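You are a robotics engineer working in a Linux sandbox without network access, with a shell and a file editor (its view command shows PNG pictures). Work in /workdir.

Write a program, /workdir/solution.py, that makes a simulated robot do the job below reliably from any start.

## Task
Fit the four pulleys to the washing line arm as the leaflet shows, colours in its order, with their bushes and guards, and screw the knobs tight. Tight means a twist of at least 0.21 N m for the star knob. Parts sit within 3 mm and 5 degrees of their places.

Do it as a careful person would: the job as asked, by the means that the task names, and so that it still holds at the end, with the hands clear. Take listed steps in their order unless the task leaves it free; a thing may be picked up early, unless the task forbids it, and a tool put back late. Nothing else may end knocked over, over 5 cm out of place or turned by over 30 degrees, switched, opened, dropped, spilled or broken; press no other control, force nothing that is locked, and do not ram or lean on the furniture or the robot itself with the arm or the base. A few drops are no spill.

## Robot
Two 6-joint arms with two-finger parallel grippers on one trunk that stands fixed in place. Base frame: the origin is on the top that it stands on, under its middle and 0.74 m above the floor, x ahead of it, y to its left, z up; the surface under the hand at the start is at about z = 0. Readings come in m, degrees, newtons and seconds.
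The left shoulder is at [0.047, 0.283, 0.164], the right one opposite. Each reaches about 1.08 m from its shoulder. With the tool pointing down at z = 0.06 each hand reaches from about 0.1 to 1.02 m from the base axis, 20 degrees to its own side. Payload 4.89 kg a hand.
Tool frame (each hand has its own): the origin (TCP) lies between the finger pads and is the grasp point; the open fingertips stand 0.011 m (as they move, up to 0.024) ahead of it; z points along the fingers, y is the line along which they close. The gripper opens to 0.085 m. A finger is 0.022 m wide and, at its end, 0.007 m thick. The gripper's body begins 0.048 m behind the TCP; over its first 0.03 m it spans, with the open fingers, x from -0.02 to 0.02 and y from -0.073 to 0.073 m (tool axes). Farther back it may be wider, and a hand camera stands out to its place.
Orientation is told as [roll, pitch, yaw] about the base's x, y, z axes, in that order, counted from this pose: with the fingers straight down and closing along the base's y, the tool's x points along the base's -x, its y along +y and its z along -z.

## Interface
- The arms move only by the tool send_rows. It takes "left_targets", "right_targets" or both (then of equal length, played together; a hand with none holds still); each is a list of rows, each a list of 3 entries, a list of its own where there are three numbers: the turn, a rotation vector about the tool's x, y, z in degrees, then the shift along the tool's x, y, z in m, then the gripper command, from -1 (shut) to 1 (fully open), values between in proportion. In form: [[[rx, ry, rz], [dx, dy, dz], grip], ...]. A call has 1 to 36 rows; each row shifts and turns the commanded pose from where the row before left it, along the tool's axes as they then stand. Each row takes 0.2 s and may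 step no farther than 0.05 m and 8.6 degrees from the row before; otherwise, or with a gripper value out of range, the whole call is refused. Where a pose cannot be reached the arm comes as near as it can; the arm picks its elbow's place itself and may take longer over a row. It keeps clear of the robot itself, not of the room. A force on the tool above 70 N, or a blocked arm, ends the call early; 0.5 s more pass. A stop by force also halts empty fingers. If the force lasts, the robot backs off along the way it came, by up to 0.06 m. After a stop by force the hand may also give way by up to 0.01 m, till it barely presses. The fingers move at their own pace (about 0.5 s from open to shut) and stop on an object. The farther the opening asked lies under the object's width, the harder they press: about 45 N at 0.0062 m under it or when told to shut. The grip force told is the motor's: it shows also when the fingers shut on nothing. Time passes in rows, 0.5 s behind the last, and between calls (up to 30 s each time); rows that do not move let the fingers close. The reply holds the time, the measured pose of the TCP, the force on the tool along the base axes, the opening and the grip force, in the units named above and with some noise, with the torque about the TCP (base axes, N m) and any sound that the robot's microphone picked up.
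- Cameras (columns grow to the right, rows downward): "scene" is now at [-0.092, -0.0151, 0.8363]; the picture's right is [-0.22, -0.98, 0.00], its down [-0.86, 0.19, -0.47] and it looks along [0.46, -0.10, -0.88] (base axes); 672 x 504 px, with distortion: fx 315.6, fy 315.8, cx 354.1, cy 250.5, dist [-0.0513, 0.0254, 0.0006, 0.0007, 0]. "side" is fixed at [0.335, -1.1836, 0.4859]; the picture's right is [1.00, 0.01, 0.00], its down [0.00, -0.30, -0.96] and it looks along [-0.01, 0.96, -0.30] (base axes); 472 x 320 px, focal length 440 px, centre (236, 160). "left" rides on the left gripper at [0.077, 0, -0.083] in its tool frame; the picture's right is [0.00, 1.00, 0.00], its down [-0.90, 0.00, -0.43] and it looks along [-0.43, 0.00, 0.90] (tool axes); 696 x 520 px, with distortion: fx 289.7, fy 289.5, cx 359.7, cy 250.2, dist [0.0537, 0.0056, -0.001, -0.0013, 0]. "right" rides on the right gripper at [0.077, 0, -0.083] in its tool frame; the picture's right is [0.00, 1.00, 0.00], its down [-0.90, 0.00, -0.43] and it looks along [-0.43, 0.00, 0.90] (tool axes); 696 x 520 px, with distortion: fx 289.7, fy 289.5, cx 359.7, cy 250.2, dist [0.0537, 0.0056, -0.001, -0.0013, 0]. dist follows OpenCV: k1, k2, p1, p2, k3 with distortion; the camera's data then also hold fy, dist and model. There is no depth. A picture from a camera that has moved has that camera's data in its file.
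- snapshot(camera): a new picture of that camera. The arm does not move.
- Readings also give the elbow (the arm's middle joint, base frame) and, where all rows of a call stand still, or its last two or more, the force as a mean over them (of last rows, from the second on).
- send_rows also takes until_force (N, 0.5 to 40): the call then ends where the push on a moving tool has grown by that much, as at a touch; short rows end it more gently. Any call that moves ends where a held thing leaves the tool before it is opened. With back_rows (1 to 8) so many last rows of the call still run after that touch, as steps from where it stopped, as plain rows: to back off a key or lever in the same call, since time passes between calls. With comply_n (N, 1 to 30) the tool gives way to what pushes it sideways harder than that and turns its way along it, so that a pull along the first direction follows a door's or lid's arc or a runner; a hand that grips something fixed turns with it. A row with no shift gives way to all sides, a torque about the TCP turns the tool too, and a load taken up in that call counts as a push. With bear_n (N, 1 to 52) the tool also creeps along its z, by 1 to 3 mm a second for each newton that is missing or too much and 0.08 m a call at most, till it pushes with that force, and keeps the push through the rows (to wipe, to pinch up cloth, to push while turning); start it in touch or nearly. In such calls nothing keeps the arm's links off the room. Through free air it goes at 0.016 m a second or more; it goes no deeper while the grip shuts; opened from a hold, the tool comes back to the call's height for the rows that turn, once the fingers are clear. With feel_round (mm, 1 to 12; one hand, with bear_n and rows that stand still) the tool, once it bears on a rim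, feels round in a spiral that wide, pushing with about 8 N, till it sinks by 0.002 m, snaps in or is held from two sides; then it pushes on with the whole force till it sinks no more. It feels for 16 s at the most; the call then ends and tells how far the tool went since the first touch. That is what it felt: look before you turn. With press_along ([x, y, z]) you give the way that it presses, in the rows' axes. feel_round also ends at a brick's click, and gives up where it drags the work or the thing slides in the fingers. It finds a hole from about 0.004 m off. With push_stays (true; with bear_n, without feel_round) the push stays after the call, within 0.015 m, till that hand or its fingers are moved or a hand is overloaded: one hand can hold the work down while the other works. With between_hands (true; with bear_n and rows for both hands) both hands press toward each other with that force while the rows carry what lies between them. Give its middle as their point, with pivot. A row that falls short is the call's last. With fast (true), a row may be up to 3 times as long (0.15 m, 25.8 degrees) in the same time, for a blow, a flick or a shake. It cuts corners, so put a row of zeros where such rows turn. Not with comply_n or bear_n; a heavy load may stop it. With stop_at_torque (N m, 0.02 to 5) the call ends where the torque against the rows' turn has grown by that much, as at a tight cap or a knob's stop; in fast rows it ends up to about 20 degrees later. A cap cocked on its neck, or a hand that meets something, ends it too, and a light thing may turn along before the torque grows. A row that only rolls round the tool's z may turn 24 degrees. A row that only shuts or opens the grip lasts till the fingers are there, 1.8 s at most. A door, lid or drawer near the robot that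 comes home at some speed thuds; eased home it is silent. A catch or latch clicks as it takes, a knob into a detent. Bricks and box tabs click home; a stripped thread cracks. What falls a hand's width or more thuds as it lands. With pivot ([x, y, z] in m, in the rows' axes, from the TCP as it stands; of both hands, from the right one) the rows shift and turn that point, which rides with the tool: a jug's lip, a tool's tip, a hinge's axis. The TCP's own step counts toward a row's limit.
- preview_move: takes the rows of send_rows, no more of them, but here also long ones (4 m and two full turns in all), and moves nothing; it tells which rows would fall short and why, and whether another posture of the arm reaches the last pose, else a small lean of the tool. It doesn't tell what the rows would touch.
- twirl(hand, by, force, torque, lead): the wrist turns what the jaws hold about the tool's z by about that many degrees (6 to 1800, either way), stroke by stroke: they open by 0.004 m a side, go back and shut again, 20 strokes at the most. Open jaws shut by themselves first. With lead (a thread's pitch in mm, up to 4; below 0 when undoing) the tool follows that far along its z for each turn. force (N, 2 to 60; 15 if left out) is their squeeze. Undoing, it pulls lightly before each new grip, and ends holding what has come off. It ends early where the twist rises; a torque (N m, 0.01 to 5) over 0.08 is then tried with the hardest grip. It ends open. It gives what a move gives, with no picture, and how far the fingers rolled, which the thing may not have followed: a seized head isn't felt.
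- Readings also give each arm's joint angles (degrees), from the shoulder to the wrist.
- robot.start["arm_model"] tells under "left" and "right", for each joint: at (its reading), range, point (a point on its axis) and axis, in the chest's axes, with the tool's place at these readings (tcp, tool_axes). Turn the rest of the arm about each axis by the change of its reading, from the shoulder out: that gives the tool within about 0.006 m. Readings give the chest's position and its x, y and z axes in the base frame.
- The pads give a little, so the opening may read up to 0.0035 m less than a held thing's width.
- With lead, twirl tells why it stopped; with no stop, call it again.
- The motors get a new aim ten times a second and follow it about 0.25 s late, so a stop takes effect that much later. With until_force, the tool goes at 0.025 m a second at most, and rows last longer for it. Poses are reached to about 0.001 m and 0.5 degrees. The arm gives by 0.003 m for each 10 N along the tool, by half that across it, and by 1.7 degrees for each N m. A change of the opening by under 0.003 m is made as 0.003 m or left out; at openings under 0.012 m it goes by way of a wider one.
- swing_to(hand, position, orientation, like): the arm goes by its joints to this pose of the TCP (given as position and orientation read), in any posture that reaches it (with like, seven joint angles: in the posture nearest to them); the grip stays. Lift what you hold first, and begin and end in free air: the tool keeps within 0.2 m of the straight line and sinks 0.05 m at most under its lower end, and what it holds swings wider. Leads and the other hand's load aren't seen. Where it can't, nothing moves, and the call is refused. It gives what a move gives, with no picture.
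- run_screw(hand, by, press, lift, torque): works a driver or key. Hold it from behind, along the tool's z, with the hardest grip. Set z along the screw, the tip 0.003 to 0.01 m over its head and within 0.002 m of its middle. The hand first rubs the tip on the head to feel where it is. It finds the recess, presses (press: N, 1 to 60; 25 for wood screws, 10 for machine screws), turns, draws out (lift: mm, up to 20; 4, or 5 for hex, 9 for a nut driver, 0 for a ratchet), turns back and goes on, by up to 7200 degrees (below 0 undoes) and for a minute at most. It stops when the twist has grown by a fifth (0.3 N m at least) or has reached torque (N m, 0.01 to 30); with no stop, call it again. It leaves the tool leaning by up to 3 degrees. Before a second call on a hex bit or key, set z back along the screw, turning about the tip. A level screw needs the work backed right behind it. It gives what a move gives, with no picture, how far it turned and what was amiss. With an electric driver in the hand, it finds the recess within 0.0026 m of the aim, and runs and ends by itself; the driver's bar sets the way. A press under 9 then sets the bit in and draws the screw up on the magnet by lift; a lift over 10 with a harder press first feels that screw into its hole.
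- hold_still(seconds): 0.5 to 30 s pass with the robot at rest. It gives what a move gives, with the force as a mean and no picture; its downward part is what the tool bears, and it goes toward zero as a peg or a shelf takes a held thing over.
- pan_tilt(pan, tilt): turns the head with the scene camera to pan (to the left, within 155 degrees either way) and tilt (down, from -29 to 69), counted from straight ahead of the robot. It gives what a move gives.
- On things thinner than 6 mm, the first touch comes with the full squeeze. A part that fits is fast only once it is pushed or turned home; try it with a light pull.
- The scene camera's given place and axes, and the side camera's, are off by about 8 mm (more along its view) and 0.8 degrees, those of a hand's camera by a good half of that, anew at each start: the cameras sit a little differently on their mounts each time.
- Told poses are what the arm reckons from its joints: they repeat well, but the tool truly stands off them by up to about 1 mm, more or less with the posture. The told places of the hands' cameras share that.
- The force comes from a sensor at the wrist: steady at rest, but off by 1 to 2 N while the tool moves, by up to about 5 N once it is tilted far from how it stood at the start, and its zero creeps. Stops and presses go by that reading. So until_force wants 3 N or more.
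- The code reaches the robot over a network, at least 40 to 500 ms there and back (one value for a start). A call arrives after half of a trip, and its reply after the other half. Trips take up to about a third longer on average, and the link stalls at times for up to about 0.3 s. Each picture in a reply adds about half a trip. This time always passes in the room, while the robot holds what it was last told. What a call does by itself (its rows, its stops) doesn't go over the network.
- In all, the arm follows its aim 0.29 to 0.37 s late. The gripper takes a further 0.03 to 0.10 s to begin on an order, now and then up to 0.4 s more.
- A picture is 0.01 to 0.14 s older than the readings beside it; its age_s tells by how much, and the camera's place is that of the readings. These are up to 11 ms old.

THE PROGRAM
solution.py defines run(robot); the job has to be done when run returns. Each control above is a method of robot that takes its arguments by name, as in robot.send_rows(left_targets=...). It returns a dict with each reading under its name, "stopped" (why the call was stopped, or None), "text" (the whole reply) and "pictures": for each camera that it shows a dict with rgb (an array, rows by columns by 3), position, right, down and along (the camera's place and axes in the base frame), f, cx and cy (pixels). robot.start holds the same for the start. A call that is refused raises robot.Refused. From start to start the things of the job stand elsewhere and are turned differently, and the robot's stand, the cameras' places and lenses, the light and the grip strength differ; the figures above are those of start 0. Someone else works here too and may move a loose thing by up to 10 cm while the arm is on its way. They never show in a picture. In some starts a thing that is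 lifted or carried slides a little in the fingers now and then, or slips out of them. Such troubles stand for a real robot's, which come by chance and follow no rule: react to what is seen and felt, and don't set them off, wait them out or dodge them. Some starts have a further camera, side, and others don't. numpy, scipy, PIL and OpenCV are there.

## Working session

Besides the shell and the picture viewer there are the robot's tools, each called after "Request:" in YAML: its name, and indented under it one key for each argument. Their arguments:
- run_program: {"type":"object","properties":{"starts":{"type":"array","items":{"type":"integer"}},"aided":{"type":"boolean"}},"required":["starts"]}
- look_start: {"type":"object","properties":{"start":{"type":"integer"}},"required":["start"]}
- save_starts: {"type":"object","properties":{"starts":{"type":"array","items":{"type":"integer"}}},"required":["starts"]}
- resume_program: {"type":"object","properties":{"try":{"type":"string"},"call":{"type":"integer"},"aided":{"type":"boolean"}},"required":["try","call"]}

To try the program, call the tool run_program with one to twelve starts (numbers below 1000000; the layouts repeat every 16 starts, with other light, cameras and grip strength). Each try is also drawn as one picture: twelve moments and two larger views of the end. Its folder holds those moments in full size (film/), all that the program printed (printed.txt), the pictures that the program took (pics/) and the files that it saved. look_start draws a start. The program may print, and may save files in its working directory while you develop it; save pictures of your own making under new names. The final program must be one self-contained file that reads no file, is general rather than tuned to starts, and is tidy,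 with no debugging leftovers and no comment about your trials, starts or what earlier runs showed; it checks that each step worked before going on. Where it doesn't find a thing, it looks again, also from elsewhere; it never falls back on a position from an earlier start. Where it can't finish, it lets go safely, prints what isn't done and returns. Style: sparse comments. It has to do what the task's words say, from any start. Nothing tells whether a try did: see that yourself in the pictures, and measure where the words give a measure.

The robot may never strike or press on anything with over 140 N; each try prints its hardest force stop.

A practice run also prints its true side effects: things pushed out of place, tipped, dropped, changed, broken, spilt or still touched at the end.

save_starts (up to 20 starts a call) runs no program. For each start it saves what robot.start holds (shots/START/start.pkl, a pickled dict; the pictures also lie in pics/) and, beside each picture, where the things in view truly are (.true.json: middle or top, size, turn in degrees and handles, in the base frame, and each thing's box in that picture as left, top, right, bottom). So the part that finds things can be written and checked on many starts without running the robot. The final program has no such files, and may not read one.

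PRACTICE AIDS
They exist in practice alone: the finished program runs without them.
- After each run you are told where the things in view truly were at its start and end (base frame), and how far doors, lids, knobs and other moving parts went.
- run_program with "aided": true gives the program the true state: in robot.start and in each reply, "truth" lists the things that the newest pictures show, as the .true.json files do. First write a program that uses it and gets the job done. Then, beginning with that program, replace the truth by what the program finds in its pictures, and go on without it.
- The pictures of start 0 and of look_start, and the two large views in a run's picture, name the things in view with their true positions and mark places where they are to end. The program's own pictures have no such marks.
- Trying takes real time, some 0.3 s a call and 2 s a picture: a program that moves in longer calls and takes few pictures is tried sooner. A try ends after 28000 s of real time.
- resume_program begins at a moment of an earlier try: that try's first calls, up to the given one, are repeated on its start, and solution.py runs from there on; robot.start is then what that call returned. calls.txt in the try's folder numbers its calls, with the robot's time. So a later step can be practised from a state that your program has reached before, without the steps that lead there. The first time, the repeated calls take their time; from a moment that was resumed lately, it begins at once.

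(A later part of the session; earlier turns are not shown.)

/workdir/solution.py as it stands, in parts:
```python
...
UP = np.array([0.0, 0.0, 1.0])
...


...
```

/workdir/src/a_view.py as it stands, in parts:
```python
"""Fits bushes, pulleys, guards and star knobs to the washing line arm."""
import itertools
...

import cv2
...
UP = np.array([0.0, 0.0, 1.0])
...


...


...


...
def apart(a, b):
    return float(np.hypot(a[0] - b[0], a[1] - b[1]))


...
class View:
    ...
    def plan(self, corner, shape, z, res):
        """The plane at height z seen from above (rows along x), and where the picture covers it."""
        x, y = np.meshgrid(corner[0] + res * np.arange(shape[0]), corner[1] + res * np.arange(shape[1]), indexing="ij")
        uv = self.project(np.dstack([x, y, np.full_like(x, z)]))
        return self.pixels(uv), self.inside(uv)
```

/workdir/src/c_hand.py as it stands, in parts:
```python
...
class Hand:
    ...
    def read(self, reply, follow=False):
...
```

```bash
cd /workdir
cat > src/b1_find.py <<'EOF'


# ---------------------------------------------------------------- finding things

COLOURS = ("red", "green", "blue", "yellow")
AREA_CORNER, AREA_SIZE = np.array([-0.1, -0.85]), np.array([1.0, 1.7])
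LEAFLET_WIDTH, LEAFLET_HEIGHT, LEAFLET_LEAN = 0.42, 0.32, np.radians(35)


def tones(img):
    """Log brightness, log red/green and log green/blue."""
    r, g, b = np.moveaxis(np.log(img + 12.0), -1, 0)
    return np.stack([(r + g) / 2, r - g, g - b], -1).astype(np.float32)


def wood_tone(t, valid):
    warm = valid & (t[..., 1] > 0.05) & (t[..., 2] > 0.22) & (t[..., 2] < 0.9) & (t[..., 0] > 4.2)
    return np.median(t[warm if warm.sum() > 50 else valid], axis=0)


def materials(t, wood):
    """Masks of what each pixel may show, judged against the wood."""
    light, rg, gb = np.moveaxis(t - wood, -1, 0)
    pale = rg + gb < -0.27
    masks = {
        "red": (rg > 0.4) & (gb < 0.1),
        "green": (rg < -0.55) & (gb > -0.45),
        "blue": (rg < -0.55) & (gb < -0.6),
        "yellow": (gb > 0.22) & (rg < 0.4) & (rg > -0.4),
        "guard": pale & (rg > -0.55) & (rg < 0.2) & (light > -0.75),
        "knob": (light < -0.5) & (rg + gb < -0.15) & (rg > -0.55) & (rg < 0.3),
    }
    masks["wood"] = ~np.any(list(masks.values()), axis=0)
    masks["bush"] = masks["yellow"]
    return masks


class TableMap:
    """One picture as a map of materials on the table."""

    def __init__(self, view, z=0.01, res=0.002, corner=AREA_CORNER, size=AREA_SIZE):
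        self.view, self.res, self.corner = view, res, np.asarray(corner)
        img, self.valid = view.plan(corner, np.round(np.asarray(size) / res).astype(int), z, res)
        t = tones(cv2.GaussianBlur(img, (0, 0), 0.7))
        self.wood = wood_tone(t, self.valid)
        self.masks = {k: (m & self.valid).astype(np.float32) for k, m in materials(t, self.wood).items()}

    def cell(self, xy):
        ij = np.round((np.asarray(xy)[:2] - self.corner) / self.res).astype(int)
        return tuple(np.clip(ij, 0, np.array(self.valid.shape) - 1))

    def share(self, name, region, reach, angle=0.0):
        """For each cell, the share of a material in a region (a test on x, y) round it."""
        n = int(reach / self.res) + 1
        x, y = np.mgrid[-n:n + 1, -n:n + 1] * self.res
        c, s = np.cos(angle), np.sin(angle)
        kernel = region(c * x + s * y, c * y - s * x).astype(np.float32)
        return cv2.filter2D(self.masks[name], -1, kernel / kernel.sum(), borderType=cv2.BORDER_CONSTANT)

    def ring(self, name, inner, outer):
        return self.share(name, lambda x, y: (np.hypot(x, y) >= inner) & (np.hypot(x, y) <= outer), outer)

    def parts(self):
        """(name, xy, score) of whatever looks like a loose part."""
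        found = []
        for name in COLOURS + ("guard", "knob", "bush"):
            r = SHAPES[name].radius
            fill = self.ring(name, 0.2 * r, 0.95 * r)
            halo = self.ring(name, 1.15 * r + 0.005, 1.15 * r + 0.013)
            wood = self.ring("wood", 1.15 * r + 0.005, 1.15 * r + 0.013)
            score = cv2.GaussianBlur(fill - halo, (0, 0), 0.002 / self.res)
            top = score == cv2.dilate(score, np.ones((int(r / self.res) * 2 + 1,) * 2, np.uint8))
            for ij in np.argwhere(top & (score > 0.4) & (wood > 0.35)):
                xy, value = self.corner + ij * self.res, float(min(score[tuple(ij)], wood[tuple(ij)]))
                if all(apart(xy, p) > SHAPES[n].radius or v < value - 0.2 for n, p, v in found):
                    found.append((name, xy, value))
        return found

    def best_fit(self, terms, angles):
        """Place, angle and score where the weighted shares (weight, material, region) sum highest."""
        best = (None, 0.0, -1.0)
        for angle in np.radians(angles):
            score = sum(w * self.share(name, region, 0.26, angle) for w, name, region in terms)
            if score.max() > best[2]:
                ij = np.unravel_index(score.argmax(), score.shape)
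                best = (self.corner + np.array(ij) * self.res, angle, float(score.max()))
        return best

    def fit(self, terms):
        rough = np.degrees(self.best_fit(terms, np.arange(-42, 43, 6))[1])
        return self.best_fit(terms, rough + np.arange(-4, 4.1, 1))

    def bar(self):
        return self.fit([(0.5, "guard", lambda x, y: (abs(x) < 0.017) & (abs(y) < 0.195)),
                         (0.4, "wood", lambda x, y: (abs(abs(x) - 0.035) < 0.012) & (abs(y) < 0.17)),
                         (0.1, "wood", lambda x, y: (abs(x) < 0.017) & (abs(abs(y) - 0.225) < 0.02))])

    def leaflet(self):
        """The middle of the leaflet's lower edge."""
        half = LEAFLET_WIDTH / 2
        return self.fit([(0.2, "guard", lambda x, y: (abs(x - 0.015) < 0.015) & (abs(y) < half)),
                         (0.3, "guard", lambda x, y: (abs(x - 0.1) < 0.05) & (abs(y) < half - 0.04)),
                         (0.35, "wood", lambda x, y: (abs(x + 0.015) < 0.015) & (abs(y) < half)),
                         (0.15, "wood", lambda x, y: (abs(x - 0.015) < 0.015) & (abs(abs(y) - half - 0.02) < 0.02))])

    def table_sides(self):
        """The lowest and highest y of the table top."""
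        rows = slice(self.cell((0.4, 0))[0], self.cell((0.7, 0))[0])
        wooden = cv2.blur(self.masks["wood"][rows], (5, 1)).mean(0) > 0.25
        middle = self.cell((0, 0))[1]
        gaps = np.r_[0, np.flatnonzero(~wooden), len(wooden)]
        near = int(0.35 / self.res)
        return self.corner[1] + self.res * np.array([gaps[gaps < middle - near].max(), gaps[gaps > middle + near].min()])
EOF
python3 - <<'EOF'
s=open('/workdir/src/a_view.py').read()
s=s.replace("import itertools\n","import itertools\nfrom typing import NamedTuple\n")
s=s.replace("BAR_TOP, STUD_TOP, STUD_RADIUS, STUD_PITCH = 0.0215, 0.064, 0.00375, 0.09\n",'''BAR_TOP, STUD_TOP, STUD_RADIUS, STUD_PITCH = 0.02, 0.066, 0.00375, 0.09


class Shape(NamedTuple):
    radius: float
    height: float
    held: float  # width between the pads
    tips: float  # height of the fingertips over the part's foot
    seat: float  # height of its foot once it is on the stud
    rings: tuple  # round edges seen from above: (radius, height)


BUSH = Shape(0.013, 0.022, 0.0135, 0.006, 0.0198, ((0.0042, 0.0218), (0.0068, 0.0215), (0.013, 0.0015)))
PULLEY = Shape(0.026, 0.017, 0.0515, 0.002, 0.0222, ((0.0072, 0.0161), (0.0259, 0.0166)))
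GUARD = Shape(0.0295, 0.016, 0.021, 0.0078, 0.037, ((0.0043, 0.0159), (0.0109, 0.0156), (0.0295, 0.0064)))
KNOB = Shape(0.016, 0.019, 0.03, 0.005, 0.065, ((0.004, 0.0191), (0.0133, 0.0191)))
SHAPES = {"bush": BUSH, "guard": GUARD, "knob": KNOB, "red": PULLEY, "green": PULLEY, "blue": PULLEY, "yellow": PULLEY}
''')
open('/workdir/src/a_view.py','w').write(s)
EOF
```

```text
(no output)
```

Request:
save_starts:
  starts: [16,17,18,19,20,21,22,23,24,25,26,27,28,29,30,31,32,33,34,35]

```text
shots/16: start.pkl, pics/000_scene.true.json, pics/000_right.true.json, pics/000_left.true.json, pics/000_side.true.json
shots/17: start.pkl, pics/000_scene.true.json, pics/000_right.true.json, pics/000_left.true.json, pics/000_side.true.json
shots/18: start.pkl, pics/000_scene.true.json, pics/000_right.true.json, pics/000_left.true.json, pics/000_side.true.json
shots/19: start.pkl, pics/000_scene.true.json, pics/000_right.true.json, pics/000_left.true.json, pics/000_side.true.json
shots/20: start.pkl, pics/000_scene.true.json, pics/000_right.true.json, pics/000_left.true.json, pics/000_side.true.json
shots/21: start.pkl, pics/000_scene.true.json, pics/000_right.true.json, pics/000_left.true.json, pics/000_side.true.json
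shots/22: start.pkl, pics/000_scene.true.json, pics/000_right.true.json, pics/000_left.true.json, pics/000_side.true.json
shots/23: start.pkl, pics/000_scene.true.json, pics/000_right.true.json, pics/000_left.true.json, pics/000_side.true.json
shots/24: start.pkl, pics/000_scene.true.json, pics/000_right.true.json, pics/000_left.true.json, pics/000_side.true.json
shots/25: start.pkl, pics/000_scene.true.json, pics/000_right.true.json, pics/000_left.true.json, pics/000_side.true.json
shots/26: start.pkl, pics/000_scene.true.json, pics/000_right.true.json, pics/000_left.true.json, pics/000_side.true.json
shots/27: start.pkl, pics/000_scene.true.json, pics/000_right.true.json, pics/000_left.true.json, pics/000_side.true.json
shots/28: start.pkl, pics/000_scene.true.json, pics/000_right.true.json, pics/000_left.true.json, pics/000_side.true.json
shots/29: start.pkl, pics/000_scene.true.json, pics/000_right.true.json, pics/000_left.true.json, pics/000_side.true.json
shots/30: start.pkl, pics/000_scene.true.json, pics/000_right.true.json, pics/000_left.true.json, pics/000_side.true.json
shots/31: start.pkl, pics/000_scene.true.json, pics/000_right.true.json, pics/000_left.true.json, pics/000_side.true.json
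shots/32: start.pkl, pics/000_scene.true.json, pics/000_right.true.json, pics/000_left.true.json, pics/000_side.true.json
shots/33: start.pkl, pics/000_scene.true.json, pics/000_right.true.json, pics/000_left.true.json, pics/000_side.true.json
shots/34: start.pkl, pics/000_scene.true.json, pics/000_right.true.json, pics/000_left.true.json, pics/000_side.true.json
shots/35: start.pkl, pics/000_scene.true.json, pics/000_right.true.json, pics/000_left.true.json, pics/000_side.true.json
```

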